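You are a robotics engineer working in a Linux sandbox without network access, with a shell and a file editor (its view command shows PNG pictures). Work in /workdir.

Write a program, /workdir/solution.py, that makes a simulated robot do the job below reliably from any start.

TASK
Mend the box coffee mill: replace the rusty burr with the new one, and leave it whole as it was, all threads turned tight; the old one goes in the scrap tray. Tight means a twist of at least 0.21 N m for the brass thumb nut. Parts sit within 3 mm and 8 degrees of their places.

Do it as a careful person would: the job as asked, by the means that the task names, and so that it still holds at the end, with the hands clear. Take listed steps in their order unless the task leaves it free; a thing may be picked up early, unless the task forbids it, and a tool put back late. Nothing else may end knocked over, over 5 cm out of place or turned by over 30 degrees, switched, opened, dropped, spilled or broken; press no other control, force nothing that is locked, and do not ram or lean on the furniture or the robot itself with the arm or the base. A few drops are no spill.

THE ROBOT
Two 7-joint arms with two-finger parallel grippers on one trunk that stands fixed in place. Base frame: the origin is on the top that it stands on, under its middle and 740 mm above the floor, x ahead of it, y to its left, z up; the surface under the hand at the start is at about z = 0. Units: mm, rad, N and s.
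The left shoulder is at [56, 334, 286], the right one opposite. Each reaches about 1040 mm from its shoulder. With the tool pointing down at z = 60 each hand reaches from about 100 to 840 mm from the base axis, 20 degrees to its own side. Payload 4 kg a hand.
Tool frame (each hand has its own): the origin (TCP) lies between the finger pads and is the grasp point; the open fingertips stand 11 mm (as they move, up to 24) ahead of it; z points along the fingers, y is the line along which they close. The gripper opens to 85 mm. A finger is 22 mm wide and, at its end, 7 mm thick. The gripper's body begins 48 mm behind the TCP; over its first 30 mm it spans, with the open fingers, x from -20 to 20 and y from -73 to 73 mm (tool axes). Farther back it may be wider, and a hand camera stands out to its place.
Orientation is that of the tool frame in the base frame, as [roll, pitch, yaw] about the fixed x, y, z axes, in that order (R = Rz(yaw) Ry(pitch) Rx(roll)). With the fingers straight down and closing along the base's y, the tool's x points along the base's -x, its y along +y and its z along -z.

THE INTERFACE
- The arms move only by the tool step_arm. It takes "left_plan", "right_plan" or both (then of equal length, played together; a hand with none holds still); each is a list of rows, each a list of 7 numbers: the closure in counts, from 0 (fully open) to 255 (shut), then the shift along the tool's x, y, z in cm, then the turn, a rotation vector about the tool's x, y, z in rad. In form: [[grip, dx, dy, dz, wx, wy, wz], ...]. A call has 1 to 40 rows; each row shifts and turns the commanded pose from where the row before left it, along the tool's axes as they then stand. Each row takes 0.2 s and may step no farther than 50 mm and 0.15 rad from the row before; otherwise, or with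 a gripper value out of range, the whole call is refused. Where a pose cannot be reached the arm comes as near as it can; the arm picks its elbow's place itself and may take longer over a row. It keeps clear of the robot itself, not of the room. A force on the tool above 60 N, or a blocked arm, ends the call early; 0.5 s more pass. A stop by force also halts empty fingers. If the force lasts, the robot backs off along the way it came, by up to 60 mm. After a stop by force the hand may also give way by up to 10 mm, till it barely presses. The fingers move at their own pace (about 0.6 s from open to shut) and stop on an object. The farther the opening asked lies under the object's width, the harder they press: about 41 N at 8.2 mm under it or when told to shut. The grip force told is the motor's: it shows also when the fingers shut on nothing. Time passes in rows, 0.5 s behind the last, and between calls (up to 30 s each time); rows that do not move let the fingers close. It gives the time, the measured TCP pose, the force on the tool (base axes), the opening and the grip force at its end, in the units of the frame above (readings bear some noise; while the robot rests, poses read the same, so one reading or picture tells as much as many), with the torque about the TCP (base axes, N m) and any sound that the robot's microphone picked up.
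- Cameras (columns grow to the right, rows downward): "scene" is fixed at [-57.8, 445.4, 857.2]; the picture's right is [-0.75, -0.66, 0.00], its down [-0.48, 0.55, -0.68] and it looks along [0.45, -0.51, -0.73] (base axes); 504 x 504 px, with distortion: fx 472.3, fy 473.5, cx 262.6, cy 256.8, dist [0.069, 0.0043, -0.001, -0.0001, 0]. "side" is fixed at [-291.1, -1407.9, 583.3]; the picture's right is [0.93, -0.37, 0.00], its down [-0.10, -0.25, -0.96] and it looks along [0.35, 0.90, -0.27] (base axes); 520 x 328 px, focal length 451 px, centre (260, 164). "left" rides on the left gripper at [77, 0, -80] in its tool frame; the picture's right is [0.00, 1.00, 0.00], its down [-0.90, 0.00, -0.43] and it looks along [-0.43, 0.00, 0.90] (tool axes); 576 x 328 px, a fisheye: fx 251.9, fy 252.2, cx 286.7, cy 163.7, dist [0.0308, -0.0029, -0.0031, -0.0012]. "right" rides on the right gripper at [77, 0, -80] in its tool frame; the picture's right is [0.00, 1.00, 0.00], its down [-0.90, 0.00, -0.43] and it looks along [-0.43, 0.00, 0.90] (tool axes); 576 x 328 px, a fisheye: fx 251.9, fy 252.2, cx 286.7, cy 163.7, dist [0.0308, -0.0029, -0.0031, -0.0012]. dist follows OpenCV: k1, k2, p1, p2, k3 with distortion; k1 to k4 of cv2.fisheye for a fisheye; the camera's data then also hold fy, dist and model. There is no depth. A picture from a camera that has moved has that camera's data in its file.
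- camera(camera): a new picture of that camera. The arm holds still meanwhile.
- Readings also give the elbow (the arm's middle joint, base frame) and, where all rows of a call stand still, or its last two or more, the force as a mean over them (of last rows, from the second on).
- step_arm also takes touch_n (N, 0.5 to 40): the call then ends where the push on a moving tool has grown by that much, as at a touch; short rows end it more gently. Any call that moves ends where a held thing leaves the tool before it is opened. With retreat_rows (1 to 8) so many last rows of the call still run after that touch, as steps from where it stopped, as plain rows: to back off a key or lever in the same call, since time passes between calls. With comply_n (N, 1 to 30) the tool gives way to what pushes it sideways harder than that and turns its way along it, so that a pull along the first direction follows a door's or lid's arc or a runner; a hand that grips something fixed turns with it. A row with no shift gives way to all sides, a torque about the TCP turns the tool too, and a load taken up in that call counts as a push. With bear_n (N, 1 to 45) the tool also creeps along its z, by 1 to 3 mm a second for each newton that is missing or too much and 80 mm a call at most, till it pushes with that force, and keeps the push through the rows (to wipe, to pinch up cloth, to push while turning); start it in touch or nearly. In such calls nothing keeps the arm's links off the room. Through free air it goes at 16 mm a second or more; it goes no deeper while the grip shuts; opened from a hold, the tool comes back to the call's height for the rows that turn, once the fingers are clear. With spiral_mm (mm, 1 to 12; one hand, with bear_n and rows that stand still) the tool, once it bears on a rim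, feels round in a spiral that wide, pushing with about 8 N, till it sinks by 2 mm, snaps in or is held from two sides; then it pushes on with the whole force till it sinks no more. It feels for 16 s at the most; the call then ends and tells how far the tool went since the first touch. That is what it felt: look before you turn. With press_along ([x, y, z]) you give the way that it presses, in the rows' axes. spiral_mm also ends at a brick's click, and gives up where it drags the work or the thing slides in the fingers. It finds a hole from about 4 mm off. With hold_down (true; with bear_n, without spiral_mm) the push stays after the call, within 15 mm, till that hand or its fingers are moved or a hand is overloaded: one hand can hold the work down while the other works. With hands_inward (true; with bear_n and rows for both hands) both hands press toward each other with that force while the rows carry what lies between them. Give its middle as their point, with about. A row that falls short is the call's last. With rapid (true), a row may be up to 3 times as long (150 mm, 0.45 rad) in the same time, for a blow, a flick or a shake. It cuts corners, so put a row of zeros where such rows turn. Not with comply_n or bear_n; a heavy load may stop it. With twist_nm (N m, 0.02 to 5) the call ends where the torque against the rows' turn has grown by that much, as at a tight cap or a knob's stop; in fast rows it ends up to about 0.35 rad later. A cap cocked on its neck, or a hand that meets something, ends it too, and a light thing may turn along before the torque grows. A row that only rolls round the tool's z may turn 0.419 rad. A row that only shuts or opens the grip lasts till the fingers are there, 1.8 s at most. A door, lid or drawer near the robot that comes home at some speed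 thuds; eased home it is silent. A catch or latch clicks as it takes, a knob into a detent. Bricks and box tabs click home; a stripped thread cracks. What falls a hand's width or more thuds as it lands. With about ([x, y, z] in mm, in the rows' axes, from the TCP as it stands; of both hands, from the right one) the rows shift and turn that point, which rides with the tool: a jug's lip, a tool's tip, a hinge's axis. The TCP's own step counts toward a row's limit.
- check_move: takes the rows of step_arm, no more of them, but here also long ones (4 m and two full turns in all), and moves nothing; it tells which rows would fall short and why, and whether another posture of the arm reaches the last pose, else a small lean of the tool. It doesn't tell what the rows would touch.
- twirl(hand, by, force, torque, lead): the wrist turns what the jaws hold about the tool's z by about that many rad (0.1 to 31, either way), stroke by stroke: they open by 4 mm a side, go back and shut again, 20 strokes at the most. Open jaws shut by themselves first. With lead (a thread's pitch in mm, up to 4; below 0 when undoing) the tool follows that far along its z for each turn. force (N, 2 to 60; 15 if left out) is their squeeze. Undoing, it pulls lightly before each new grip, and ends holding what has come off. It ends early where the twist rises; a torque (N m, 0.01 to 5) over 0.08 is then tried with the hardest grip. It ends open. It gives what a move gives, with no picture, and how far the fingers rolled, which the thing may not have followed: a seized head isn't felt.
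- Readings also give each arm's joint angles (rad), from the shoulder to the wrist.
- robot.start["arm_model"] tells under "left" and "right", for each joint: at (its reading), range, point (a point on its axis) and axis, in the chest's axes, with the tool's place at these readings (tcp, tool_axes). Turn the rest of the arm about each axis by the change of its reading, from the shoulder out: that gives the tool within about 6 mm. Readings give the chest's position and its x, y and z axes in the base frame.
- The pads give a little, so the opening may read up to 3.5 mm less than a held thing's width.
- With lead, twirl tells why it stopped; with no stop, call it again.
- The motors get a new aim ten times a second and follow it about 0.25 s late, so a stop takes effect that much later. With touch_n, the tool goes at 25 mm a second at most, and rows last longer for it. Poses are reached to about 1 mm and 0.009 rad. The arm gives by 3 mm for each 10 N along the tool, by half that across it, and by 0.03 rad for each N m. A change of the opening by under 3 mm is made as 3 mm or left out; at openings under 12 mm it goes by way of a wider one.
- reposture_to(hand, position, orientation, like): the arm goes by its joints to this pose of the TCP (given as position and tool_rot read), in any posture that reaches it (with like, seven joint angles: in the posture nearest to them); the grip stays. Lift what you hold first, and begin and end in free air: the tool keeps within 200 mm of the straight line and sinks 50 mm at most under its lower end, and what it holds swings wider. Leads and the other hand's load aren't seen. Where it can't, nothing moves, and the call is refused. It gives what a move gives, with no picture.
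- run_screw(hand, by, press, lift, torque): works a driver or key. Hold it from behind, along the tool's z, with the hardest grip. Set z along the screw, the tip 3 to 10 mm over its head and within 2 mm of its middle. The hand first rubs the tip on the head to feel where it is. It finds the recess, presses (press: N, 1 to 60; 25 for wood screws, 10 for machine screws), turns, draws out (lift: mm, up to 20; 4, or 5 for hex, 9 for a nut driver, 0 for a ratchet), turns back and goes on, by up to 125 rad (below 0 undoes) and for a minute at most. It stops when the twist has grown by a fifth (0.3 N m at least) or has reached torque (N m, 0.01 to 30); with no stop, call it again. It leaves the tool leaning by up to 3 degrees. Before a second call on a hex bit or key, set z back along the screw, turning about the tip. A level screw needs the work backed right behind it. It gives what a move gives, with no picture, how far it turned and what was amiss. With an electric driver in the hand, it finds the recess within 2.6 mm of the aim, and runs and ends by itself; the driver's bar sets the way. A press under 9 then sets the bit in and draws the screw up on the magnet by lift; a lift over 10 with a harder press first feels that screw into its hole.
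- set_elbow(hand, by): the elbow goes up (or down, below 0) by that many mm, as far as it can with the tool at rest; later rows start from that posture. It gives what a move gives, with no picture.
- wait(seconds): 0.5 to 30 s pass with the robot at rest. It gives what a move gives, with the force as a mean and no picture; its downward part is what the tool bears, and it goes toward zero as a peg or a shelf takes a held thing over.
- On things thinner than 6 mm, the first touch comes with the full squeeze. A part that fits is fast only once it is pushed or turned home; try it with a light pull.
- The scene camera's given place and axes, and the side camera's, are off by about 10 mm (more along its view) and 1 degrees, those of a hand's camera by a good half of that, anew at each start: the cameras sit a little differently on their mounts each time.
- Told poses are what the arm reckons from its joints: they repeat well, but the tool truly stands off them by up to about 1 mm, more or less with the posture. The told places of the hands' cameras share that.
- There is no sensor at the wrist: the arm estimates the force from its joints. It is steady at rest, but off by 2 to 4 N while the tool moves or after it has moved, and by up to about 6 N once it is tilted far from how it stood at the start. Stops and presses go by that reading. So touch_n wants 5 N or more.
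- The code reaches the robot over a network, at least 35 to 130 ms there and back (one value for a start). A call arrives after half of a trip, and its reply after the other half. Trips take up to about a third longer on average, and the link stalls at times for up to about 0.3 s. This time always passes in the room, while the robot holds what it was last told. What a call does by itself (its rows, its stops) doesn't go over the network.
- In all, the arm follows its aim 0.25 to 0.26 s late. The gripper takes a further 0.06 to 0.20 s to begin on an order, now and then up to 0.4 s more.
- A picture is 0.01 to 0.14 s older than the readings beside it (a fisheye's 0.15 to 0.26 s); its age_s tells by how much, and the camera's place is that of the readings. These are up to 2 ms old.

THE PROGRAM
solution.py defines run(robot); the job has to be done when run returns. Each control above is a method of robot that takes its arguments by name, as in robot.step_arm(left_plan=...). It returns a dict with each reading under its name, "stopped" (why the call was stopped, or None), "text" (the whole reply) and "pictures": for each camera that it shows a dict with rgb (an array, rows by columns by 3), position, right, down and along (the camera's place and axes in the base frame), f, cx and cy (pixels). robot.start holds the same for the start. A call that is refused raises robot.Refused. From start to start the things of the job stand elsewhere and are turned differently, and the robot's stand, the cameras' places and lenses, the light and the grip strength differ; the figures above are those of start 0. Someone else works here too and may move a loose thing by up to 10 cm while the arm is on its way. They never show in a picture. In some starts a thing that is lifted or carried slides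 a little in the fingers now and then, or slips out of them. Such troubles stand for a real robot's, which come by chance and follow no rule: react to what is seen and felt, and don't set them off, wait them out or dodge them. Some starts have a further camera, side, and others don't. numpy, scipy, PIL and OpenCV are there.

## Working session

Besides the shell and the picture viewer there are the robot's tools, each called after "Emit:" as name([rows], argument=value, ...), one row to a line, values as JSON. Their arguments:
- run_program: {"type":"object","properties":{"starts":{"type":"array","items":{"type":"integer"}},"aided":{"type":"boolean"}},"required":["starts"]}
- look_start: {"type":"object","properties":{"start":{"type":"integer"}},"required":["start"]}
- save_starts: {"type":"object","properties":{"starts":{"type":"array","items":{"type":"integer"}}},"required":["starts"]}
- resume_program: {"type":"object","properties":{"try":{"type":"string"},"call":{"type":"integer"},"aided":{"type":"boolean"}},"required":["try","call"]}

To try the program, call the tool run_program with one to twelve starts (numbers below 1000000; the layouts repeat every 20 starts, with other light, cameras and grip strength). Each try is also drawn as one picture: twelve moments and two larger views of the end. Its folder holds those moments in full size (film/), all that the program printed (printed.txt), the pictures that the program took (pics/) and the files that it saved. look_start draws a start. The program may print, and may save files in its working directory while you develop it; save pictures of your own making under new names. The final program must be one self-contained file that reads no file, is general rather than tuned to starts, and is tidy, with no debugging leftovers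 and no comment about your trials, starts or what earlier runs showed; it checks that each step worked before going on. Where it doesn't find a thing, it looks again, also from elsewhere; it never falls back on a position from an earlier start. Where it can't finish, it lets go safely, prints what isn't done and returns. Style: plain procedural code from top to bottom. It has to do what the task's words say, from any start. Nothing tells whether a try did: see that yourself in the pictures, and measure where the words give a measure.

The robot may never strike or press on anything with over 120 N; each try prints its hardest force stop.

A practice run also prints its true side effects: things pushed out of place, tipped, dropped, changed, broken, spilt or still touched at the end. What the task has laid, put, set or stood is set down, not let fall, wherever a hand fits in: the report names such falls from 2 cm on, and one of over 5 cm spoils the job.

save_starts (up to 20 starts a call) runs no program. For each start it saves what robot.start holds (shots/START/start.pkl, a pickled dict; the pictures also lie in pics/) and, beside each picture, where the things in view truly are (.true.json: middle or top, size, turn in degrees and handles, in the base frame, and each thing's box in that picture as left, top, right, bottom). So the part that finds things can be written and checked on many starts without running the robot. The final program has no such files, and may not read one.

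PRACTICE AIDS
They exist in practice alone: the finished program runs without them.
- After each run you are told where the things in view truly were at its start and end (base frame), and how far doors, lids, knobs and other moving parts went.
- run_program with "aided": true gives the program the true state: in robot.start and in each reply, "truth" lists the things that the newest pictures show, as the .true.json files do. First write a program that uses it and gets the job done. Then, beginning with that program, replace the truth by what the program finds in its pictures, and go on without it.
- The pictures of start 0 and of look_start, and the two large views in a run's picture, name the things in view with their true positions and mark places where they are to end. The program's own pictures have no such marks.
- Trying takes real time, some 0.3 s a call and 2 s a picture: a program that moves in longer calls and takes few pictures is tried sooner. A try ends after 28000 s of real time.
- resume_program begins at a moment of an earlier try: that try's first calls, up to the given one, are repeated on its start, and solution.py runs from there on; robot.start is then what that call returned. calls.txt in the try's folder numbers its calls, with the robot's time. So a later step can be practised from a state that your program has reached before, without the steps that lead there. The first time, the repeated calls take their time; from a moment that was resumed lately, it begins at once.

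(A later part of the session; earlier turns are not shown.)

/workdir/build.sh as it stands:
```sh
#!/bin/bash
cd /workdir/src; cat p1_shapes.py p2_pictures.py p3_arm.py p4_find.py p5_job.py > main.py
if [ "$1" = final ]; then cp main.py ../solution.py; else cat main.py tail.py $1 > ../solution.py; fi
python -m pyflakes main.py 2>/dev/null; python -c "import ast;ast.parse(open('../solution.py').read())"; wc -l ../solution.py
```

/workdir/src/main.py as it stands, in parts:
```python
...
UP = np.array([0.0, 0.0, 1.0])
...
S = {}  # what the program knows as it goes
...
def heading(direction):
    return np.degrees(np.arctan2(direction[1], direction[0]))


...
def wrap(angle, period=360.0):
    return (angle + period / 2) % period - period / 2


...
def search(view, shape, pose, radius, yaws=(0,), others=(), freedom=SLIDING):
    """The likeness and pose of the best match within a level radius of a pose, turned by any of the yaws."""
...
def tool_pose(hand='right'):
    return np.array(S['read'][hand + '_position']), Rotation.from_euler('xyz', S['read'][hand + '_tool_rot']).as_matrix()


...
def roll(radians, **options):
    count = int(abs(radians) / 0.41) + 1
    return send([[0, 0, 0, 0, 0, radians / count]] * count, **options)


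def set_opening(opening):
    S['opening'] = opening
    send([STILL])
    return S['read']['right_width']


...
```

```bash
cd /workdir && for s in 3 12 14 16 19; do echo == $s; awk '/> tighten_nut/{f=1} f' runs/020_start$s/trace.txt | grep -E "roll|bear|NOTE" | sed -E 's/True z/z/' | awk '{ if ($3<-1) next; print }' | cut -c1-110 | sed -E 's/\[[0-9]+\|[0-9]+\] //' | awk '{print $1,$2,$3,$4,$5,$8,$11,$12}' | tail -22 | tr '\n' ';' ; echo; done
```

```text
== 3
roll 0.08 z 148.6 [-1.1, [-0.09, 0.12 ;roll 0.08 z 148.6 [-0.1, [-0.18, 0.06 ;roll 0.08 z 148.4 [-0.7, [0.01, -0.01 ;roll 0.08 z 148.4 [-0.5, [-0.02, -0.08 ;roll 0.08 z 148.4 [-0.4, [-0.06, -0.15 ;roll 0.2 z 148.4 [-1.1, [0.04, -0.33 ;roll 0.2 z 148.3 [0.0, [-0.1, -0.5 ;roll 0.2 z 148.3 [-0.1, [-0.28, -0.67 ;roll 0.2 z 148.2 [-0.1, [0.12, -0.86 ;roll 0.2 z 148.2 [-0.4, [-0.04, -1.03 ;roll 0.2 z 148.1 [-0.3, [-0.08, -1.21 ;roll 0.2 z 148.1 [0.5, [-0.1, -1.39 ;roll 0.2 z 148.1 [-0.4, [-0.18, -1.55 ;roll 0.2 z 148.0 [-0.3, [-0.41, -1.72 ;roll 0.08 z 148.0 [0.8, [-0.14, -1.79 ;roll 0.08 z 148.0 [0.0, [-0.05, -1.86 ;roll 0.08 z 147.9 [1.0, [-0.19, -1.92 ;roll 0.08 z 147.9 [0.5, [-0.11, -1.99 ;roll 0.08 z 147.9 [0.7, [-0.12, -2.06 ;roll 0.08 z 147.7 [0.0, [-0.03, -2.14 ;roll 0.08 z 147.5 [-0.1, [0.23, -2.21 ;roll 0.08 z 147.4 [1.7, [-0.12, -2.27 ;
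== 12
roll 0.08 z 149.1 [0.4, [0.13, 1.52 ;roll 0.2 z 149.0 [0.3, [-0.04, 1.33 ;roll 0.2 z 149.0 [-0.2, [0.18, 1.15 ;roll 0.2 z 149.0 [1.5, [0.0, 0.97 ;roll 0.2 z 148.9 [-0.2, [-0.03, 0.78 ;roll 0.2 z 148.9 [0.0, [0.14, 0.61 ;roll 0.2 z 148.9 [1.4, [0.18, 0.42 ;roll 0.2 z 148.8 [-0.4, [0.29, 0.24 ;roll 0.2 z 148.8 [0.0, [0.47, 0.05 ;roll 0.2 z 148.7 [-0.1, [0.16, -0.13 ;roll 0.2 z 148.7 [0.6, [0.22, -0.3 ;roll 0.2 z 148.6 [-0.6, [0.43, -0.48 ;roll 0.2 z 148.6 [0.6, [0.2, -0.67 ;roll 0.2 z 148.6 [1.1, [0.26, -0.85 ;roll 0.2 z 148.5 [-0.1, [0.29, -1.03 ;roll 0.2 z 148.5 [0.8, [0.14, -1.2 ;roll 0.2 z 148.5 [1.8, [0.35, -1.38 ;roll 0.2 z 148.4 [2.3, [0.11, -1.56 ;roll 0.2 z 148.4 [1.6, [0.05, -1.73 ;roll 0.2 z 148.4 [0.3, [0.0, -1.9 ;roll 0.08 z 148.3 [0.8, [0.16, -1.97 ;roll 0.08 z 148.2 [-0.3, [0.3, -2.05 ;
== 14
roll 0.08 z 148.9 [-0.3, [0.48, 0.1 ;roll 0.2 z 148.9 [-0.7, [-0.07, -0.07 ;roll 0.2 z 148.8 [-0.9, [0.02, -0.25 ;roll 0.08 z 148.8 [-0.7, [0.08, -0.32 ;roll 0.08 z 148.8 [-0.3, [0.05, -0.38 ;roll 0.08 z 148.8 [-1.0, [-0.01, -0.45 ;roll 0.08 z 148.8 [-1.9, [0.13, -0.52 ;roll 0.08 z 148.8 [-1.2, [0.25, -0.61 ;roll 0.2 z 148.8 [-1.2, [0.16, -0.78 ;roll 0.08 z 148.8 [-1.4, [0.13, -0.85 ;roll 0.08 z 148.8 [-1.3, [0.0, -0.92 ;roll 0.08 z 148.8 [-2.1, [0.11, -0.99 ;roll 0.2 z 148.7 [-2.4, [0.18, -1.16 ;roll 0.2 z 148.2 [-1.7, [0.18, -1.33 ;roll 0.08 z 148.2 [-1.0, [0.28, -1.4 ;roll 0.08 z 148.2 [-0.9, [0.19, -1.47 ;roll 0.08 z 148.2 [0.5, [-0.04, -1.54 ;roll 0.2 z 148.2 [0.0, [-0.21, -1.7 ;roll 0.08 z 148.2 [-0.6, [0.15, -1.78 ;roll 0.08 z 148.2 [-0.6, [0.32, -1.84 ;roll 0.08 z 148.2 [-0.4, [0.17, -1.92 ;roll 0.08 z 148.1 [-1.4, [0.16, -1.99 ;
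== 16
roll 5.6 z 155.6 [2.1, [-0.18, -2.41 ;roll 5.6 z 154.5 [3.4, [-0.09, -2.41 ;roll 5.6 z 152.7 [1.7, [-0.26, -2.45 ;roll 5.6 z 152.3 [2.3, [-0.28, -2.44 ;roll 5.6 z 151.1 [1.9, [-0.19, -2.41 ;NOTE ['stopped in row 13 the by the;roll 5.6 False z 150.1 -0.5] -0.15] -1.75;bear 4 0.0 [-0.9, -0.7,   ;roll 0.2 z 150.0 [-1.7, [-0.29, -1.9 ;roll 0.08 z 149.9 [-2.5, [-0.06, -1.97 ;
== 19
roll 0.2 z 149.1 [-1.8, [0.35, 0.74 ;roll 0.2 z 149.0 [-1.9, [0.31, 0.58 ;roll 0.2 z 149.0 [-2.5, [-0.08, 0.42 ;roll 0.2 z 148.9 [-1.9, [-0.22, 0.24 ;roll 0.2 z 148.9 [-2.6, [-0.09, 0.08 ;roll 0.2 z 148.8 [-2.3, [0.06, -0.09 ;roll 0.2 z 148.8 [-3.2, [0.38, -0.26 ;roll 0.2 z 148.7 [-3.6, [0.15, -0.42 ;roll 0.2 z 148.7 [-4.3, [-0.04, -0.59 ;roll 0.2 z 148.6 [-3.4, [0.16, -0.76 ;roll 0.2 z 148.6 [-0.7, [0.09, -0.93 ;roll 0.2 z 148.5 [-4.2, [0.07, -1.09 ;roll 0.08 z 148.5 [-2.5, [0.11, -1.16 ;roll 0.08 z 148.5 [-3.2, [0.12, -1.22 ;roll 0.08 z 148.5 [-2.1, [0.0, -1.3 ;roll 0.2 z 148.4 [-1.8, [0.21, -1.46 ;roll 0.08 z 148.4 [-1.0, [0.32, -1.53 ;roll 0.08 z 148.4 [-1.4, [0.28, -1.59 ;roll 0.08 z 148.4 [-2.5, [0.26, -1.66 ;roll 0.08 z 148.3 [-2.7, [0.15, -1.72 ;roll 0.08 z 148.3 [0.8, [0.01, -1.79 ;roll 0.08 z 148.3 [-1.3, [0.09, -1.86 ;
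```

```bash
cd /workdir && grep -n -B3 -A6 "NOTE" runs/020_start1/trace.txt | cut -c1-220 | head -30; echo; grep -n -B9 -A3 "left the tool" runs/020_start17/trace.txt runs/020_start15/trace.txt runs/020_start3/trace.txt | cut -c1-200 | sed 's/runs.020_//; s/trace.txt//'
```

```text
110-[281|17] travel  [201.2 -63.1  84.5] -190 44 J [ 2.1  0.7  0.4  2.3  0.8  0.6 -2.7]
111-[281|18] recognise new burr 0.57 err [ 0.1 -0.7 -0. ] tilt 0/0 h 0/28
112-[281|18] < approach new burr True
113:[284|18] NOTE ["right hand out of reach, approached as far as the arm can: row 1 (row 1: the arm would meet the robot's body; short by 5.0 mm and 0.0 rad)"] [201.1, -62.6, 84.5] 53.3 [-1.3, 2.2, -0.4]
114:[284|18] NOTE ["right hand out of reach, approached as far as the arm can: row 1 (row 1: the arm would meet the robot's body; short by 4.0 mm and 0.0 rad)"] [201.1, -62.6, 84.5] 53.3 [-1.2, 2.3, -0.4]
115:[285|18] NOTE ["right hand out of reach, approached as far as the arm can: row 1 (row 1: the arm would meet the robot's body; short by 5.0 mm and 0.0 rad)"] [201.1, -62.6, 84.5] 53.3 [-1.3, 2.3, -0.5]
116-[286|18] > approach new burr
117-[288|18] travel  [200.3 -62.3  84.5] -190 44 J [ 2.1  0.7  0.4  2.3  0.8  0.6 -2.7]
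118-[288|19] recognise new burr 0.56 err [ 0.2 -0.7 -0. ] tilt 0/0 h 0/28
119-[288|19] < approach new burr True
120:[290|19] NOTE ["right hand out of reach, approached as far as the arm can: row 1 (row 1: the arm would meet the robot's body; short by 5.0 mm and 0.0 rad)"] [201.1, -62.6, 84.5] 53.3 [-1.3, 2.3, -0.5]
121:[291|19] NOTE ["right hand out of reach, approached as far as the arm can: row 1 (row 1: the arm would meet the robot's body; short by 4.0 mm and 0.0 rad)"] [200.9, -62.6, 83.5] 53.3 [-1.4, 2.5, -0.7]
122:[292|19] NOTE ["right hand out of reach, approached as far as the arm can: row 1 (row 1: the arm would meet the robot's body; short by 5.0 mm and 0.0 rad)"] [200.9, -62.6, 83.5] 53.3 [-1.4, 2.5, -0.7]
123-[293|19] > approach new burr
124-[294|19] travel  [200.3 -62.3  84.5] -190 44 J [ 2.1  0.7  0.4  2.3  0.8  0.6 -2.7]
125-[294|20] recognise new burr 0.57 err [ 0.1 -0.5 -0. ] tilt 0/0 h 0/28
126-[294|20] < approach new burr True
127:[297|20] NOTE ["right hand out of reach, approached as far as the arm can: row 1 (row 1: the arm would meet the robot's body; short by 5.0 mm and 0.0 rad)"] [200.9, -62.7, 84.4] 53.3 [-1.6, 2.5, -0.6]
128:[298|20] NOTE ["right hand out of reach, approached as far as the arm can: row 1 (row 1: the arm would meet the robot's body; short by 4.0 mm and 0.0 rad)"] [200.9, -62.6, 83.1] 53.3 [-1.6, 2.4, 0.4]
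129:[299|20] NOTE ["right hand out of reach, approached as far as the arm can: row 1 (row 1: the arm would meet the robot's body; short by 5.0 mm and 0.0 rad)"] [200.8, -62.5, 83.2] 53.3 [-1.6, 2.5, 0.4]
130-[300|20] > approach new burr
131-[301|20] travel  [200.3 -62.2  84.5] -190 44 J [ 2.1  0.7  0.4  2.3  0.8  0.6 -2.7]
132-[301|21] recognise new burr 0.56 err [ 0.1 -0.6 -0. ] tilt 0/0 h 0/28
133-[301|21] < approach new burr True
134:[304|21] NOTE ["right hand out of reach, approached as far as the arm can: row 1 (row 1: the arm would meet the robot's body; short by 5.0 mm and 0.0 rad)"] [200.9, -62.4, 84.5] 53.3 [-2.2, 1.9, 0.2]
135:[305|21] NOTE ["right hand out of reach, approached as far as the arm can: row 1 (row 1: the arm would meet the robot's body; short by 3.0 mm and 0.0 rad)"] [201.0, -62.5, 83.2] 53.3 [-2.4, 1.9, -0.6]
136:[306|21] NOTE ["right hand out of reach, approached as far as the arm can: row 1 (row 1: the arm would meet the robot's body; short by 5.0 mm and 0.0 rad)"] [201.0, -62.5, 83.2] 53.3 [-2.3, 1.9, -0.6]
137-[307|21] > approach new burr
138-[308|21] travel  [200.3 -62.2  84.5] -190 44 J [ 2.1  0.7  0.4  2.3  0.8  0.6 -2.7]
139-[308|22] recognise new burr 0.56 err [ 0.1 -0.4 -0. ] tilt 0/0 h 0/28

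start17/-200-[419|38] > pick_up nut
start17/-201-[419|38] > approach nut
start17/-202-[424|38] travel  [239.7 -25.1  89. ] -90 0 J [ 0.4  0.6 -0.8  2.1  0.7  0.7 -0.2]
start17/-203-[424|39] recognise nut 0.87 err [-0.2  0.4 -0. ] tilt 0/0 h -0/-46
start17/-204-[424|39] < approach nut True
start17/-205-[428|39] seize nut True 27.6 30.7 [0.1, -0.1, -0.6] yaw -90
start17/-206-[430|39] > start_nut nut
start17/-207-[430|40] check_grasp  True 0.82 off [-0.1 -0.7 -1.2] err [-0.5  0.7 -0.8] tilt 0/0 h -0/-46
start17/-208-[430|40] > line_up nut
start17/:209:[434|40] NOTE ['stopped in row 13 (right hand): the held thing left the tool; the commanded pose is now the measured one'] [299.8, 58.9, 207.8] 18.3 [-0.8, -1.1, -1.1]
start17/-210-[435|40] > hunt nut
start17/-211-[437|40] travel  [299.7  22.1 315. ] -90 25 J [-0.3  0.3 -1.3  1.8  0.   0.9  0.6]
start17/-212-[437|41] strangers  []
--
start15/-191-[410|37] check_mill  True 0.69 err [ 0.9 -0.9  0. ] tilt 0/0 h 90/-90
start15/-192-[410|37] check_on_shaft crank True 0.72 err [ 0.9 -0.9  0. ] tilt 0/0 h -90/-90
start15/-193-[410|37] < slide_on crank True
start15/-194-[410|37] > pick_up nut
start15/-195-[410|37] > approach nut
start15/-196-[415|37] travel  [254.5 124.3  89. ] -80 0 J [ 0.8  0.8 -0.7  1.6  0.6  0.9  0.1]
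start15/-197-[415|38] recognise nut 0.86 err [ 1.2 -1.   0. ] tilt 0/0 h 0/-3
start15/-198-[415|38] < approach nut True
start15/-199-[420|38] seize nut True 27.4 33.8 [0.2, 0.3, 0.5] yaw -80
start15/:200:[422|38] NOTE ['stopped in row 6 (right hand): the held thing left the tool; the commanded pose is now the measured one'] [255.3, 122.4, 89.9] 18.4 [-0.2, 1.2, -0.7]
start15/-201-[423|38] > hunt nut
start15/-202-[426|38] travel  [261.6  86.9 315. ] -80 25 J [ 0.1  0.3 -1.   1.7 -0.   0.9  0.7]
start15/-203-[426|39] strangers  [[255.0, 123.0]]
--
start3/-93-[242|14] recognise ring 0.84 err [ 0.5  0.2 -0. ] tilt 0/0 h 88/-90
start3/-94-[242|14] < set_aside ring True
start3/-95-[242|14] > pick_up old burr
start3/-96-[242|14] > approach old burr
start3/-97-[245|14] travel  [269.8 173.2 192.5] -60 44 J [ 0.1  1.  -1.3  1.8  0.5  0.6  0.8]
start3/-98-[245|15] check_mill  True 0.8 err [0.7 0.8 0. ] tilt 0/0 h 90/-90
start3/-99-[245|15] check_on_shaft old burr True 0.61 err [0.7 0.8 0. ] tilt 0/0 h 90/-90
start3/-100-[245|15] < approach old burr True
start3/-101-[252|15] seize old burr True 36.8 31.5 [-1.1, 1.4, 1.8] yaw -60
start3/:102:[254|15] NOTE ['stopped in row 8 (right hand): the held thing left the tool; the commanded pose is now the measured one'] [269.5, 173.7, 130.1] 27.6 [-0.4, 0.8, -1.5]
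start3/-103-[256|15] > hunt old burr
start3/-104-[259|15] travel  [265.7 180.8 215. ] -90 0 J [ 0.8  0.7 -0.7  1.2  0.5  1.3  0.1]
start3/-105-[259|16] check_mill  True 0.78 err [0.4 0.2 0. ] tilt 0/0 h 90/-90
```

```bash
cd /workdir && cat > tq.py <<'E'
import re,sys
for d in sys.argv[1:]:
    t=open(d+'/trace.txt').read()
    if '> tighten_nut' not in t: continue
    un=[l for l in t[:t.index('> pick_up')].split('\n') if 'roll  -5.6' in l]
    t=t[t.index('> start_nut'):]
    out=[];tot=0
    for l in t.split('\n'):
        m=re.search(r'roll  (\S+) (\w+) z (\S+) \[(.*?)\] \[(.*?)\] (\S+)',l)
        if m:
            a=float(m[1]); z=eval(m[5])[2]
            if a>5: out.append('[S%s %.2f z%s]'%('' if m[2]=='True' else '!',z,m[3]))
            elif 0<a<0.3: out.append('%d%s'%(round(z*100),'' if a>0.1 else "'"))
        elif 'bear  4' in l: out.append('|bear|')
    print(d[-7:],len(un),' '.join(out))
E
python tq.py runs/020_start*
```

```text
start11 7 [S 0.01 z153.8] [S 0.02 z154.2] [S 0.01 z152.6] [S -0.01 z151.2] [S 0.04 z150.3] [S 0.08 z149.2] |bear| 4 2 5 5 3 2 15 7' 1' 2 3 16 -5' 10' 5 4 3 4 -1 4 4 6 5 16 9' 29' 20' 32' 41'
start12 7 [S 0.12 z153.8] [S -0.02 z152.8] [S -0.01 z152.7] [S -0.02 z151.9] [S -0.01 z150.0] [S -0.01 z149.3] |bear| 8 18 13' 2' -2' -2 1 0 -2 3 2 0 -4 -15 4 -2 -14 -6 -5 -13 -5 -5 -3 31 33' 32'
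start14 7 [S 0.05 z154.6] [S -0.06 z154.5] [S -0.01 z153.4] [S 0.01 z152.1] [S 0.24 z151.6] [S 0.15 z150.2] |bear| -2 -7 17 11' -3' 5 21 -10' 15' 26' 12' 5' 19 13' 14' -1' -1' 9 20 11' 13' 15' 6' -5' 17 21' 11' 8' -8 21 24' 5' 4' 17 9' 20' 33' 50'
start15 7 [S -0.01 z153.5] [S -0.16 z153.7] [S -0.06 z152.8] [S -0.05 z151.1] [S -0.20 z150.0] [S -0.09 z149.0] |bear| -21 -22 -9 8 6 -3 -6 10 -4 -14 -13 -9 -5 -5 -12 -2 7 -1 9 -9 3 13 15' 21' 30' 26' 41' 25'
start16 9 [S 0.20 z153.7] [S 0.02 z155.6] [S 0.11 z154.5] [S 0.13 z152.7] [S 0.22 z152.3] [S 0.13 z151.1] [S! -0.15 z150.1] |bear| 60 81'
start19 7 [S 0.15 z154.3] [S 0.11 z153.0] [S 0.02 z151.7] [S 0.05 z150.7] [S -0.02 z150.2] [S 0.12 z149.0] |bear| 19 11' 14' 9' 19' 10' 10' -1 9 12 9 -3 7 7 4 8 5 3 7 15 17' 8' 12' 14 21' 22' 19' 28' 36' 31'
_start3 7 [S 0.13 z154.0] [S 0.01 z153.5] [S 0.10 z152.1] [S -0.04 z150.9] [S 0.03 z149.8] [S 0.15 z149.1] |bear| -9 -10 -3 2 -5 -13 16 -7' 3' -9 17 14' 17' 7' 17' 4' 1' -7 -1 2 5 -10 -20 -4 1 19 2' 13' 5' 36' 29' 30' 31' 14'
_start5 7 [S -0.07 z154.4] [S -0.02 z153.1] [S 0.09 z152.7] [S -0.06 z151.3] [S 0.01 z150.5] [S -0.08 z148.9] |bear| -3 -13 4 -3 -5 -10 9 -1 8 1 -4 -1 -2 3 9 6 1 -3 2 -1 12 23 34' 30' 26' 36'
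_start6 7 [S 0.08 z153.9] [S 0.07 z153.5] [S -0.12 z151.8] [S 0.02 z151.0] [S -0.04 z149.8] [S -0.15 z149.0] |bear| -6 -6 -12 5 5 5 4 11 10 5 3 8 2 0 11 7 6 2 9 9 7 20 26' 26' 37' 24' 23'
_start9 7 [S 0.09 z153.4] [S 0.08 z153.0] [S 0.12 z151.8] [S 0.10 z151.4] [S 0.10 z150.8] [S -0.02 z149.4] |bear| 11 12 8 24 20' 16' 21' 19' 13' 10' 10' 6 4 13 11' 11' 12 2 5 6 13 10' 6' 10 8 12 22 26' 28' 32' 42'
```

```bash
cd /workdir && sed -n 1,239p src/aided.py | grep -n -i -B3 -A30 "twirl\|def tighten" | head -120; grep -l "twirl" runs/*/calls.txt
```

```text
runs/005_start0/calls.txt
runs/006_start0/calls.txt
runs/007_start0/calls.txt
runs/008_start0/calls.txt
runs/009_start0/calls.txt
runs/010_start0/calls.txt
runs/011_start0/calls.txt
runs/012_start0/calls.txt
runs/013_start0/calls.txt
runs/014_start0/calls.txt
```

```bash
cd /workdir && for r in 005 006 007 008 009 010 011 012 013 014; do echo "== $r"; grep -i twirl runs/${r}_start0/calls.txt | cut -c1-200 | tail -3; tail -c 700 runs/${r}_start0/printed.txt; done 2>/dev/null | cut -c1-260 | head -150
```

```text
== 005
14 171.4 s twirl
16 212.6 s twirl
18 254.0 s twirl
rolled': -6.283, 'strokes': 4, 'pictures': {}}
   true crank handle [314.0, 116.0, 148.0] -91.0 3 [130.0, 167.0]
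   true brass thumb nut [315.0, 130.0, 163.0] -91.0 0 [154.0, 172.0]
   true box mill body [315.0, 130.0, 84.0] -90.0 0 [8.0, 160.0]
twirl t 254.0 [315.1, 130.3, 185.2] [-3.124, 0.011, 1.565] F [2.1, -0.3, -1.7] T [-0.09, 0.3, 0.03] w 41.9 0.1 stop None
   | fingers rolled: -6.283
   | strokes: 4
{'stopped': None, 'clock': 254.0, 'fingers rolled': -6.283, 'strokes': 4, 'pictures': {}}
   true crank handle [314.0, 116.0, 148.0] -91.0 3 [130.0, 167.0]
   true brass thumb nut [315.0, 130.0, 164.0] -91.0 0 [155.0, 173.0]
   true box mill body [315.0, 130.0, 84.0] -90.0 0 [8.0, 160.0]
== 006
24 358.7 s twirl
26 398.5 s twirl
28 433.1 s twirl
 -3.142, 'strokes': 4, 'pictures': {}}
   true brass thumb nut [331.0, 126.0, 164.0] 115.0 0 [155.0, 173.0]
twirl t 433.1 [332.6, 127.9, 197.7] [-3.095, 0.054, 1.534] F [0.5, 0.2, 0.5] T [-0.14, 0.26, -0.05] w 0.0 23.2 stop the grip shut on nothing
   | fingers rolled: -1.187
   | strokes: 3
   | stopped: the grip shut on nothing
{'stopped': 'the grip shut on nothing', 'clock': 433.1, 'fingers rolled': -1.187, 'strokes': 3, 'pictures': {}}
   true brass thumb nut [331.0, 127.0, 164.0] 120.0 0 [155.0, 173.0]
go t 434.6 [333.0, 127.7, 227.6] [-3.096, 0.052, 1.534] F [1.2, -0.1, 0.0] T [-0.2, 0.29, -0.29] w 20.1 0.1 stop None
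   true brass thumb nut [331.0, 127.0, 164.0] 120.0 0 [155.0, 173.0]
== 007
14 171.4 s twirl
16 212.6 s twirl
18 254.0 s twirl
   | right joints allow a turn about the tool's z of: [6.283, 0.0]
   true brass thumb nut [315.0, 130.0, 170.0] 107.0 0 [161.0, 179.0]
   true box mill body [315.0, 130.0, 84.0] -90.0 0 [8.0, 160.0]
pull t 271.6 [314.8, 130.1, 193.3] [-3.14, -0.002, -1.26] F [-0.3, 0.2, 0.3] T [-0.14, -0.09, -0.06] w 27.9 23.8 stop None
pull t 272.3 [313.9, 129.6, 195.9] [-3.142, -0.002, -1.26] F [-0.2, 0.1, -1.0] T [-0.06, 0.04, -0.14] w 27.9 24.4 stop None
pull t 273.1 [314.0, 129.6, 198.8] [-3.14, -0.002, -1.26] F [0.7, 0.1, -1.6] T [0.05, 0.11, -0.2] w 27.9 23.9 stop None
   true brass thumb nut [314.0, 130.0, 179.0] 107.0 0 [169.0, 188.0]
   true box mill body [315.0, 130.0, 84.0] -90.0 0 [8.0, 160.0]
== 008
14 171.4 s twirl
16 212.6 s twirl
18 254.0 s twirl
 hand): the force on the tool changed by as much as was asked; the commanded pose now lies on the row's line, as far along as the tool got
grip 1 rt233 t 338.7 [380.0, 290.5, 44.1] [-3.141, -0.001, 1.569] F [0.4, -0.2, -0.4] T [-0.08, 0.22, -0.04] w 85.2 0.0 stop None
go rt234 t 339.8 [380.0, 289.5, 104.1] [-3.141, -0.001, 1.569] F [1.4, -1.6, 0.0] T [0.21, 0.53, 0.09] w 85.2 0.0 stop None
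   true brass hopper [380.0, 291.0, 26.0] -90.0 0 [8.0, 44.0]
go rt239 t 342.5 [315.7, 130.1, 239.0] [-3.141, -0.001, 1.569] F [0.7, -0.3, 0.2] T [0.0, 0.47, 0.1] w 85.2 0.0 stop None
go rt240 t 343.7 [315.4, 52.3, 149.5] [3.14, -0.003, 1.569] F [1.5, -0.6, 0.0] T [-0.02, 0.34, -0.01] w 85.2 0.0 stop None
== 009
14 171.4 s twirl
16 212.6 s twirl
18 254.0 s twirl
.1 
   | right hand out of reach, approached as far as the arm can: row 1 (row 1: joint 4 at its end (1 is at the shoulder); short by 24.0 mm and 0.017 rad)
   true grinding ring [223.0, 1.0, 21.0] -90.0 0 [8.0, 34.0]
grip 91 rt150 t 370.1 [315.8, 59.8, 150.0] [-3.141, -0.763, 1.574] F [1.6, 2.2, -2.0] T [-0.12, 0.52, -0.14] w 54.2 0.1 
grip 175 rt158 t 374.6 [315.2, 122.1, 92.6] [-3.141, -0.763, 1.576] F [1.6, 0.8, -0.9] T [0.11, 0.65, -0.05] w 36.9 39.2 
   true rusty burr [315.0, 130.0, 78.0] -90.0 0 [66.0, 90.0]
   true rusty burr [316.0, 130.0, 181.0] -90.0 0 [169.0, 193.0]
 rt166 t 377.6 [315.7, 122.0, 195.4] [-3.141, -0.763, 1.575] F [-0.6, 0.1, -4.1] T [0.0, 0.3, -0.35] w 36.9 39.2 
== 010
14 171.4 s twirl
16 212.6 s twirl
18 254.0 s twirl
-0.77, 1.574] F [-0.4, 1.1, -3.5] T [-0.06, 0.29, -0.36] w 36.9 36.7 
   | stopped in row 6 (right hand): the force on the tool changed by as much as was asked; the commanded pose now lies on the row's line, as far along as the tool got
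go rt113 t 410.6 [317.4, 124.0, 186.0] [3.141, -0.77, 1.574] F [0.8, 1.3, -1.3] T [-0.23, 0.42, 0.07] w 36.9 36.8 STOP
  end rt113 t 410.6 [317.4, 124.0, 186.0] [3.141, -0.77, 1.574] F [0.8, 1.3, -1.3] T [-0.23, 0.42, 0.07] w 36.9 36.8 STOP
   | the right tool went since the first touch: [-2.9, -1.9, -80.0]
  spiral rt147 t 422.2 [314.6, 122.1, 106.1] [3.133, -0.775, 1.579] F [1.3, 1.7, -2.2] T [-0.09, 0.52, -0.04] w 36.9 37.7 
   true [315.0, 131.0, 92.0] 0
== 011
14 171.4 s twirl
16 212.6 s twirl
18 254.0 s twirl
, 0.55, -0.01] w 26.4 18.5 
tight rt542 t 403.8 [315.1, 129.9, 145.9] [-3.14, 0.005, -0.777] F [2.2, 2.0, 0.7] T [-0.43, 0.62, 0.01] w 26.4 18.2 
tight rt549 t 404.9 [315.1, 129.9, 145.9] [-3.14, 0.005, -0.817] F [0.6, 1.2, 0.9] T [-0.14, 0.4, 0.01] w 26.4 18.4 
tight rt555 t 406.1 [315.1, 129.9, 145.9] [-3.14, 0.005, -0.855] F [1.4, 1.6, 0.2] T [-0.13, 0.27, 0.03] w 26.4 18.6 
   true crank handle [328.0, 126.0, 149.0] -20.0 1 [133.0, 165.0]
   true brass thumb nut [315.0, 130.0, 157.0] 145.0 0 [148.0, 166.0]
   true box mill body [315.0, 130.0, 84.0] -90.0 0 [8.0, 160.0]
grip 136 rt561 t 407.2 [315.1, 129.9, 145.9] [-3.14, 0.005, -0.855] F [1.1, 1.3, 0.2] T [-0.17, 0.31, 0.05] w 40.0 0.1 
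== 012
14 171.4 s twirl
16 212.6 s twirl
18 254.0 s twirl
 0.42, 0.13] w 27.9 40.0 
tight rt95 t 302.3 [314.8, 129.8, 181.6] [-3.138, 0.002, -0.07] F [0.5, -0.5, -0.6] T [0.12, 0.2, -0.08] w 27.9 40.0 
tight rt99 t 303.5 [314.8, 129.8, 181.6] [-3.138, 0.002, -0.115] F [2.0, -0.9, -0.2] T [0.21, 0.37, -0.03] w 27.9 40.1 
tight rt103 t 304.6 [314.8, 129.8, 181.6] [-3.138, 0.002, -0.15] F [0.7, -0.9, 0.5] T [0.07, 0.3, 0.06] w 27.9 40.1 
   true crank handle [314.0, 116.0, 148.0] -91.0 4 [129.0, 167.0]
   true brass thumb nut [315.0, 130.0, 162.0] -133.0 0 [153.0, 171.0]
   true box mill body [315.0, 130.0, 84.0] -90.0 0 [8.0, 160.0]
grip 136 rt107 t 306.0 [314.8, 129.8, 181.6] [-3.138, 0.002, -0.15] F [0.9, -1.1, 0.3] T [0.07, 0.3, 0.03] w 40.0 0.1 
== 013
14 171.4 s twirl
16 212.6 s twirl
18 254.0 s twirl
, -0.14] w 27.9 39.9 
tight rt195 t 339.4 [314.7, 130.1, 179.1] [-3.138, 0.007, 1.651] F [1.2, 1.0, -0.8] T [-0.25, 0.38, -0.12] w 27.9 39.6 
tight rt199 t 340.6 [314.7, 130.1, 179.1] [-3.138, 0.007, 1.611] F [1.6, 0.9, -0.4] T [-0.24, 0.49, 0.05] w 27.9 40.0 
tight rt202 t 341.8 [314.7, 130.1, 179.1] [-3.138, 0.007, 1.572] F [0.9, 0.1, -0.8] T [0.02, 0.45, -0.03] w 27.9 39.9 
   true crank handle [314.0, 116.0, 148.0] -91.0 4 [129.0, 168.0]
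   true brass thumb nut [315.0, 130.0, 159.0] 152.0 0 [150.0, 168.0]
   true box mill body [315.0, 130.0, 84.0] -90.0 0 [8.0, 160.0]
grip 136 rt207 t 343.0 [314.7, 130.1, 179.1] [-3.138, 0.007, 1.572] F [1.0, 0.0, -0.9] T [0.02, 0.46, -0.05] w 40.0 0.1 
== 014
14 171.4 s twirl
16 212.6 s twirl
18 254.0 s twirl
38.0, 0), (84.0, -90.0, 0)]
12 1.623 0.07 -2.1 27.9 0.089
13 1.421 0.13 -3.0 27.9 -0.086
14 1.225 -0.05 -4.1 27.9 -0.253
15 1.023 -0.1 -1.6 27.9 -0.426
16 0.824 -0.05 -4.8 27.9 -0.606
17 0.621 -0.01 -4.9 27.9 -0.778
[(149.0, -91.0, 0), (157.0, 69.0, 0), (84.0, -90.0, 0)]
18 0.422 0.12 -3.0 27.9 -0.951
19 0.222 0.09 -2.4 27.9 -1.122
20 0.023 0.04 -4.9 27.9 -1.306
21 -0.168 0.16 -5.1 27.9 -1.466
22 -0.366 0.33 -4.1 27.6 -1.635
23 -0.565 0.24 -0.4 27.6 -1.81
[(149.0, -91.0, 0), (156.0, 13.0, 0), (84.0, -90.0, 0)]
24 -0.759 0.59 1.1 27.6 -1.974
25 -0.963 0.21 -0.1 27.9 -2.149
grip 136 rt412 t 396.8 [314.4, 130.1, 176.6] [3.14, -0.005, -0.974] F [0.9, 2.1, -0.3] T [-0.68, 0.4, -0.03] w 40.0 0.0 
```

```bash
cd /workdir && grep -n "bear  4" -B3 -A3 runs/020_start12/trace.txt | cut -c1-150; tail -60 runs/020_start12/calls.txt | head -30 | cut -c1-100 | tr '\n' ';'
```

```text
220-[504|40] roll  -5.6 True z 150.2 [-0.2, -1.8, 1.7] [0.11, 0.05, 0.01] 2.14
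221-[511|40] roll  5.6 True z 149.3 [0.3, -0.6, 0.2] [0.06, -0.05, -0.01] -2.41
222-[519|40] roll  -5.6 True z 149.2 [-0.2, -2.6, 0.4] [0.44, 0.01, -0.02] 2.12
223:[522|40] bear  4 0.0 [-0.5, -4.6, 6.6]
224-[523|40] roll  0.2 True z 149.2 [0.3, -4.1, 7.9] [0.23, 0.21, 0.08] 1.93
225-[524|40] roll  0.2 True z 149.1 [0.4, -3.5, 7.1] [0.24, 0.31, 0.18] 1.74
226-[524|40] roll  0.08 True z 149.1 [-1.3, -1.3, 6.6] [0.16, 0.1, 0.13] 1.67
232 490.5 s step_arm;233 496.2 s step_arm;234 497.1 s step_arm;235 498.1 s step_arm;236 503.6 s step_arm;237 504.6 s step_arm;238 505.7 s step_arm;239 511.2 s step_arm;240 512.2 s step_arm;241 513.8 s step_arm;242 519.1 s step_arm;243 520.1 s step_arm;244 521.3 s step_arm;245 522.1 s step_arm;246 522.9 s step_arm;247 523.7 s step_arm;248 524.5 s step_arm;249 525.4 s step_arm;250 526.2 s step_arm;251 527.0 s step_arm;252 527.7 s step_arm;253 528.5 s step_arm;254 529.3 s step_arm;255 530.1 s step_arm;256 531.0 s step_arm;257 531.8 s step_arm;258 532.5 s step_arm;259 533.3 s step_arm;260 534.1 s step_arm;261 534.9 s step_arm;
```

```bash
cd /workdir && cat > src/exp_t.py <<'E'

def experiment(robot):
    S.update(robot=robot, read=robot.start, mount=np.zeros(6), at={}, held=None, opening=19, fixes=0, headings={})
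    p,a=tool_pose(); S['aim']=(p-3*UP,a)
    S.update(yaw=wrap(heading(a[:, 1]) - 90), lean=0.0)
    def rep(tag,pic=True):
        r=S['read']; tr={}
        if pic: tr={t['name']:t for t in robot.camera(camera='right').get('truth') or []}
        g=lambda n:(tr[n]['yaw'] if n in tr else None)
        print(tag,'t %.1f hand %.1f tz %.2f fz %.1f w %.1f ff %.0f'%(r['clock'],heading(tool_pose()[1][:,1]),r['right_torque'][2],r['right_contact_force'][2],r['right_width'],r['right_finger_force']),'nut',g('brass thumb nut'),'mill',g('box mill body'),'crank',g('crank handle'),r['stopped'] or '')
    roll(3.9); rep('run')
    set_opening(38); roll(-2.5); set_opening(19); rep('regrip')
    for i in range(22):
        roll(0.06); rep('step')
    for i in range(3):
        S['read']=robot.wait(seconds=1); rep('wait',i==2)
    set_opening(38); rep('open')
    set_opening(19); rep('shut')
    for i in range(10):
        roll(-0.06); rep('back')
    set_opening(38); rep('open')
    r=S['read']=robot.twirl(hand='right',by=3,force=40,torque=0.3,lead=1.2); print(r['text'][-400:]); rep('twirl')
    S['aim']=tool_pose()
    set_opening(19); rep('shut')
    for i in range(8):
        roll(-0.06); rep('back')
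    set_opening(38); rep('open')
_run=experiment
E
./build.sh exp_t.py
```

```text
1409 ../solution.py
```

Emit:
resume_program(try="020_start12", call=245, aided=true)

```text
start 12: the program ran to its end; ended at 590 s after 102 calls; force stops 0; side effects: none; picture: runs/021_start12/film.png
truly, at the start (base frame, mm): new burr middle [183.0, -49.0, 20.0], turned -168.0 degrees; grinding ring middle [265.0, 230.0, 79.0], turned -90.0 degrees; brass hopper middle [265.0, 230.0, 110.0], turned -90.0 degrees; spacer sleeve middle [265.0, 230.0, 118.0], turned -90.0 degrees; crank handle middle [265.0, 216.0, 149.0], turned -90.0 degrees; brass thumb nut middle [265.0, 230.0, 157.0], turned -90.0 degrees; scrap tray inside top [305.0, -100.0, 12.0], turned -90.0 degrees; scrap tray middle [305.0, -100.0, 20.0], turned -90.0 degrees; box coffee mill leaflet middle [562.0, 213.0, 133.0], turned -91.0 degrees; box mill body middle [265.0, 230.0, 84.0], turned -90.0 degrees
truly, at the end (base frame, mm): new burr middle [265.0, 230.0, 78.0], turned 170.0 degrees; grinding ring middle [266.0, 230.0, 79.0], turned -80.0 degrees; brass hopper middle [266.0, 230.0, 110.0], turned -90.0 degrees; spacer sleeve middle [265.0, 230.0, 118.0], turned -89.0 degrees; crank handle middle [265.0, 216.0, 149.0], turned -91.0 degrees; brass thumb nut middle [265.0, 230.0, 157.0], turned 43.0 degrees; rusty burr middle [306.0, -101.0, 24.0], turned -80.0 degrees; scrap tray inside top [305.0, -100.0, 12.0], turned -90.0 degrees; box mill body middle [265.0, 230.0, 84.0], turned -90.0 degrees; box mill drawer middle [258.0, 230.0, 31.0], slid to 0.0 (shut 0.0, open 60.0); green board middle [285.0, 230.0, 4.0], turned -90.0 degrees; box coffee mill leaflet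 middle [562.0, 213.0, 133.0], turned -91.0 degrees; scrap tray middle [305.0, -100.0, 20.0], turned -90.0 degrees
truly, parts that move: box mill drawer slides from 0 (shut) to 60 (open) mm: 0 at the start, 0 to 0 on the way, 0 at the end
8 hand -26.1 tz -0.08 fz 1.3 w 38.2 ff 0 nut 12.0 mill -90.0 crank -92.0 
shut t 557.9 hand -26.1 tz -0.18 fz 1.2 w 27.7 ff 30 nut 12.0 mill -90.0 crank -92.0 
back t 558.7 hand -23.5 tz -0.42 fz 1.3 w 27.7 ff 29 nut 12.0 mill -90.0 crank -91.0 
back t 559.6 hand -19.9 tz -0.40 fz 0.7 w 28.1 ff 30 nut 13.0 mill -90.0 crank -91.0 
back t 560.5 hand -16.4 tz -0.38 fz 0.7 w 28.1 ff 30 nut 13.0 mill -90.0 crank -91.0 
back t 561.3 hand -12.9 tz -0.34 fz 1.4 w 28.1 ff 30 nut 13.0 mill -90.0 crank -91.0 
back t 562.2 hand -9.4 tz -0.27 fz 0.5 w 27.7 ff 29 nut 13.0 mill -90.0 crank -91.0 
back t 563.1 hand -6.0 tz -0.26 fz 0.5 w 27.7 ff 29 nut 13.0 mill -90.0 crank -91.0 
back t 564.5 hand -2.3 tz -0.27 fz 1.0 w 27.7 ff 34 nut 14.0 mill -90.0 crank -91.0 
back t 565.4 hand 0.3 tz -0.49 fz 0.4 w 27.4 ff 35 nut 14.0 mill -90.0 crank -91.0 
back t 566.3 hand 3.9 tz -0.47 fz 0.5 w 27.4 ff 35 nut 17.0 mill -90.0 crank -91.0 
back t 567.2 hand 7.5 tz -0.45 fz 2.0 w 27.4 ff 35 nut 21.0 mill -90.0 crank -91.0 
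open t 568.3 hand 8.1 tz -0.14 fz 0.6 w 37.4 ff 0 nut 21.0 mill -90.0 crank -91.0 
force: [-1.1, -1.75, 0.33]
right_torque: [0.27, 0.04, -0.01]
right_width: 41.8
right_finger_force: 0.0
right_joint angles: [0.876, 0.93, -0.834, 1.077, 0.651, 1.382, 0.019]
right_elbow: [279.9, -78.0, 540.9]
chest position: [0.0, -0.0, 285.8]
chest axes: [[1.0, 0.0, 0.0], [0.0, 1.0, 0.0], [0.0, 0.0, 1.0]]
fingers rolled: 0.017
strokes: 2
stopped: the twist at the wrist rose to the torque asked for
twirl t 580.5 hand 2.9 tz -0.01 fz 0.3 w 41.8 ff 0 nut 17.0 mill -90.0 crank -91.0 the twist at the wrist rose to the torque asked for
shut t 581.6 hand 2.9 tz -0.03 fz 0.5 w 27.4 ff 29 nut 17.0 mill -90.0 crank -91.0 
back t 582.5 hand 5.4 tz -0.46 fz 0.6 w 27.4 ff 29 nut 19.0 mill -90.0 crank -91.0 
back t 583.5 hand 9.1 tz -0.44 fz 2.3 w 27.4 ff 29 nut 22.0 mill -90.0 crank -91.0 
back t 584.3 hand 12.5 tz -0.30 fz 0.9 w 27.4 ff 29 nut 26.0 mill -90.0 crank -91.0 
back t 585.2 hand 15.9 tz -0.37 fz 1.0 w 27.4 ff 29 nut 29.0 mill -90.0 crank -91.0 
back t 586.1 hand 19.8 tz -0.39 fz 1.0 w 27.4 ff 29 nut 33.0 mill -90.0 crank -91.0 
back t 587.0 hand 23.3 tz -0.36 fz -0.2 w 27.4 ff 29 nut 36.0 mill -90.0 crank -91.0 
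back t 587.8 hand 26.8 tz -0.25 fz 0.6 w 27.4 ff 29 nut 40.0 mill -90.0 crank -91.0 
back t 588.7 hand 30.0 tz -0.27 fz 1.8 w 27.4 ff 29 nut 43.0 mill -90.0 crank -91.0 
open t 589.8 hand 30.5 tz -0.15 fz 1.4 w 37.4 ff 0 nut 43.0 mill -90.0 crank -91.0 
[590|-1] end real 1483
```

```bash
cd /workdir && head -30 runs/021_start12/printed.txt
```

```text
run t 525.8 hand -93.6 tz -0.10 fz 5.9 w 28.1 ff 28 nut 60.0 mill -90.0 crank -90.0 
regrip t 531.2 hand 49.7 tz -0.02 fz 1.6 w 27.7 ff 35 nut 60.0 mill -90.0 crank -90.0 
step t 532.1 hand 46.0 tz 0.04 fz 1.5 w 27.7 ff 36 nut 56.0 mill -90.0 crank -90.0 
step t 533.0 hand 42.5 tz -0.03 fz 1.6 w 27.7 ff 35 nut 53.0 mill -90.0 crank -90.0 
step t 533.9 hand 39.5 tz 0.00 fz 2.3 w 27.7 ff 35 nut 50.0 mill -90.0 crank -90.0 
step t 534.8 hand 36.1 tz 0.08 fz 2.0 w 27.7 ff 35 nut 46.0 mill -90.0 crank -91.0 
step t 535.7 hand 32.5 tz 0.05 fz 1.6 w 27.7 ff 35 nut 43.0 mill -90.0 crank -91.0 
step t 536.6 hand 29.1 tz 0.11 fz 1.4 w 27.4 ff 36 nut 40.0 mill -90.0 crank -91.0 
step t 537.5 hand 25.6 tz 0.14 fz 1.9 w 27.4 ff 35 nut 37.0 mill -90.0 crank -91.0 
step t 538.4 hand 22.5 tz 0.05 fz 0.6 w 27.4 ff 34 nut 35.0 mill -90.0 crank -91.0 
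step t 539.2 hand 18.9 tz 0.21 fz 1.0 w 27.4 ff 35 nut 32.0 mill -90.0 crank -91.0 
step t 540.1 hand 15.8 tz 0.28 fz 1.3 w 27.4 ff 35 nut 29.0 mill -90.0 crank -91.0 
step t 541.0 hand 12.2 tz 0.42 fz 0.8 w 27.7 ff 35 nut 26.0 mill -90.0 crank -91.0 
step t 541.9 hand 8.8 tz 0.51 fz 1.1 w 27.7 ff 34 nut 23.0 mill -90.0 crank -91.0 
step t 542.8 hand 5.7 tz 0.49 fz 0.3 w 27.7 ff 35 nut 21.0 mill -90.0 crank -91.0 
step t 543.6 hand 2.3 tz 0.51 fz 0.7 w 27.7 ff 35 nut 18.0 mill -90.0 crank -91.0 
step t 544.5 hand -1.0 tz 0.53 fz 1.7 w 27.7 ff 35 nut 15.0 mill -90.0 crank -91.0 
step t 545.4 hand -4.6 tz 0.55 fz 2.5 w 27.7 ff 36 nut 14.0 mill -90.0 crank -91.0 
step t 546.3 hand -8.2 tz 0.39 fz 1.5 w 27.7 ff 36 nut 13.0 mill -90.0 crank -91.0 
step t 547.2 hand -11.4 tz 0.47 fz 1.9 w 27.7 ff 36 nut 13.0 mill -90.0 crank -91.0 
step t 548.1 hand -15.4 tz 0.47 fz 1.2 w 28.1 ff 36 nut 13.0 mill -90.0 crank -91.0 
step t 549.0 hand -18.7 tz 0.42 fz 0.4 w 28.1 ff 36 nut 13.0 mill -90.0 crank -91.0 
step t 549.9 hand -22.3 tz 0.29 fz 1.1 w 28.1 ff 36 nut 12.0 mill -90.0 crank -91.0 
step t 550.8 hand -25.6 tz 0.22 fz 1.3 w 27.7 ff 35 nut 12.0 mill -90.0 crank -91.0 
wait t 552.5 hand -25.9 tz 0.13 fz 2.0 w 27.7 ff 36 nut None mill None crank None 
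wait t 554.0 hand -26.0 tz 0.00 fz 1.4 w 27.7 ff 36 nut None mill None crank None 
wait t 555.6 hand -26.1 tz 0.05 fz 2.2 w 27.7 ff 36 nut 12.0 mill -90.0 crank -92.0 
open t 556.8 hand -26.1 tz -0.08 fz 1.3 w 38.2 ff 0 nut 12.0 mill -90.0 crank -92.0 
shut t 557.9 hand -26.1 tz -0.18 fz 1.2 w 27.7 ff 30 nut 12.0 mill -90.0 crank -92.0 
back t 558.7 hand -23.5 tz -0.42 fz 1.3 w 27.7 ff 29 nut 12.0 mill -90.0 crank -91.0 
```

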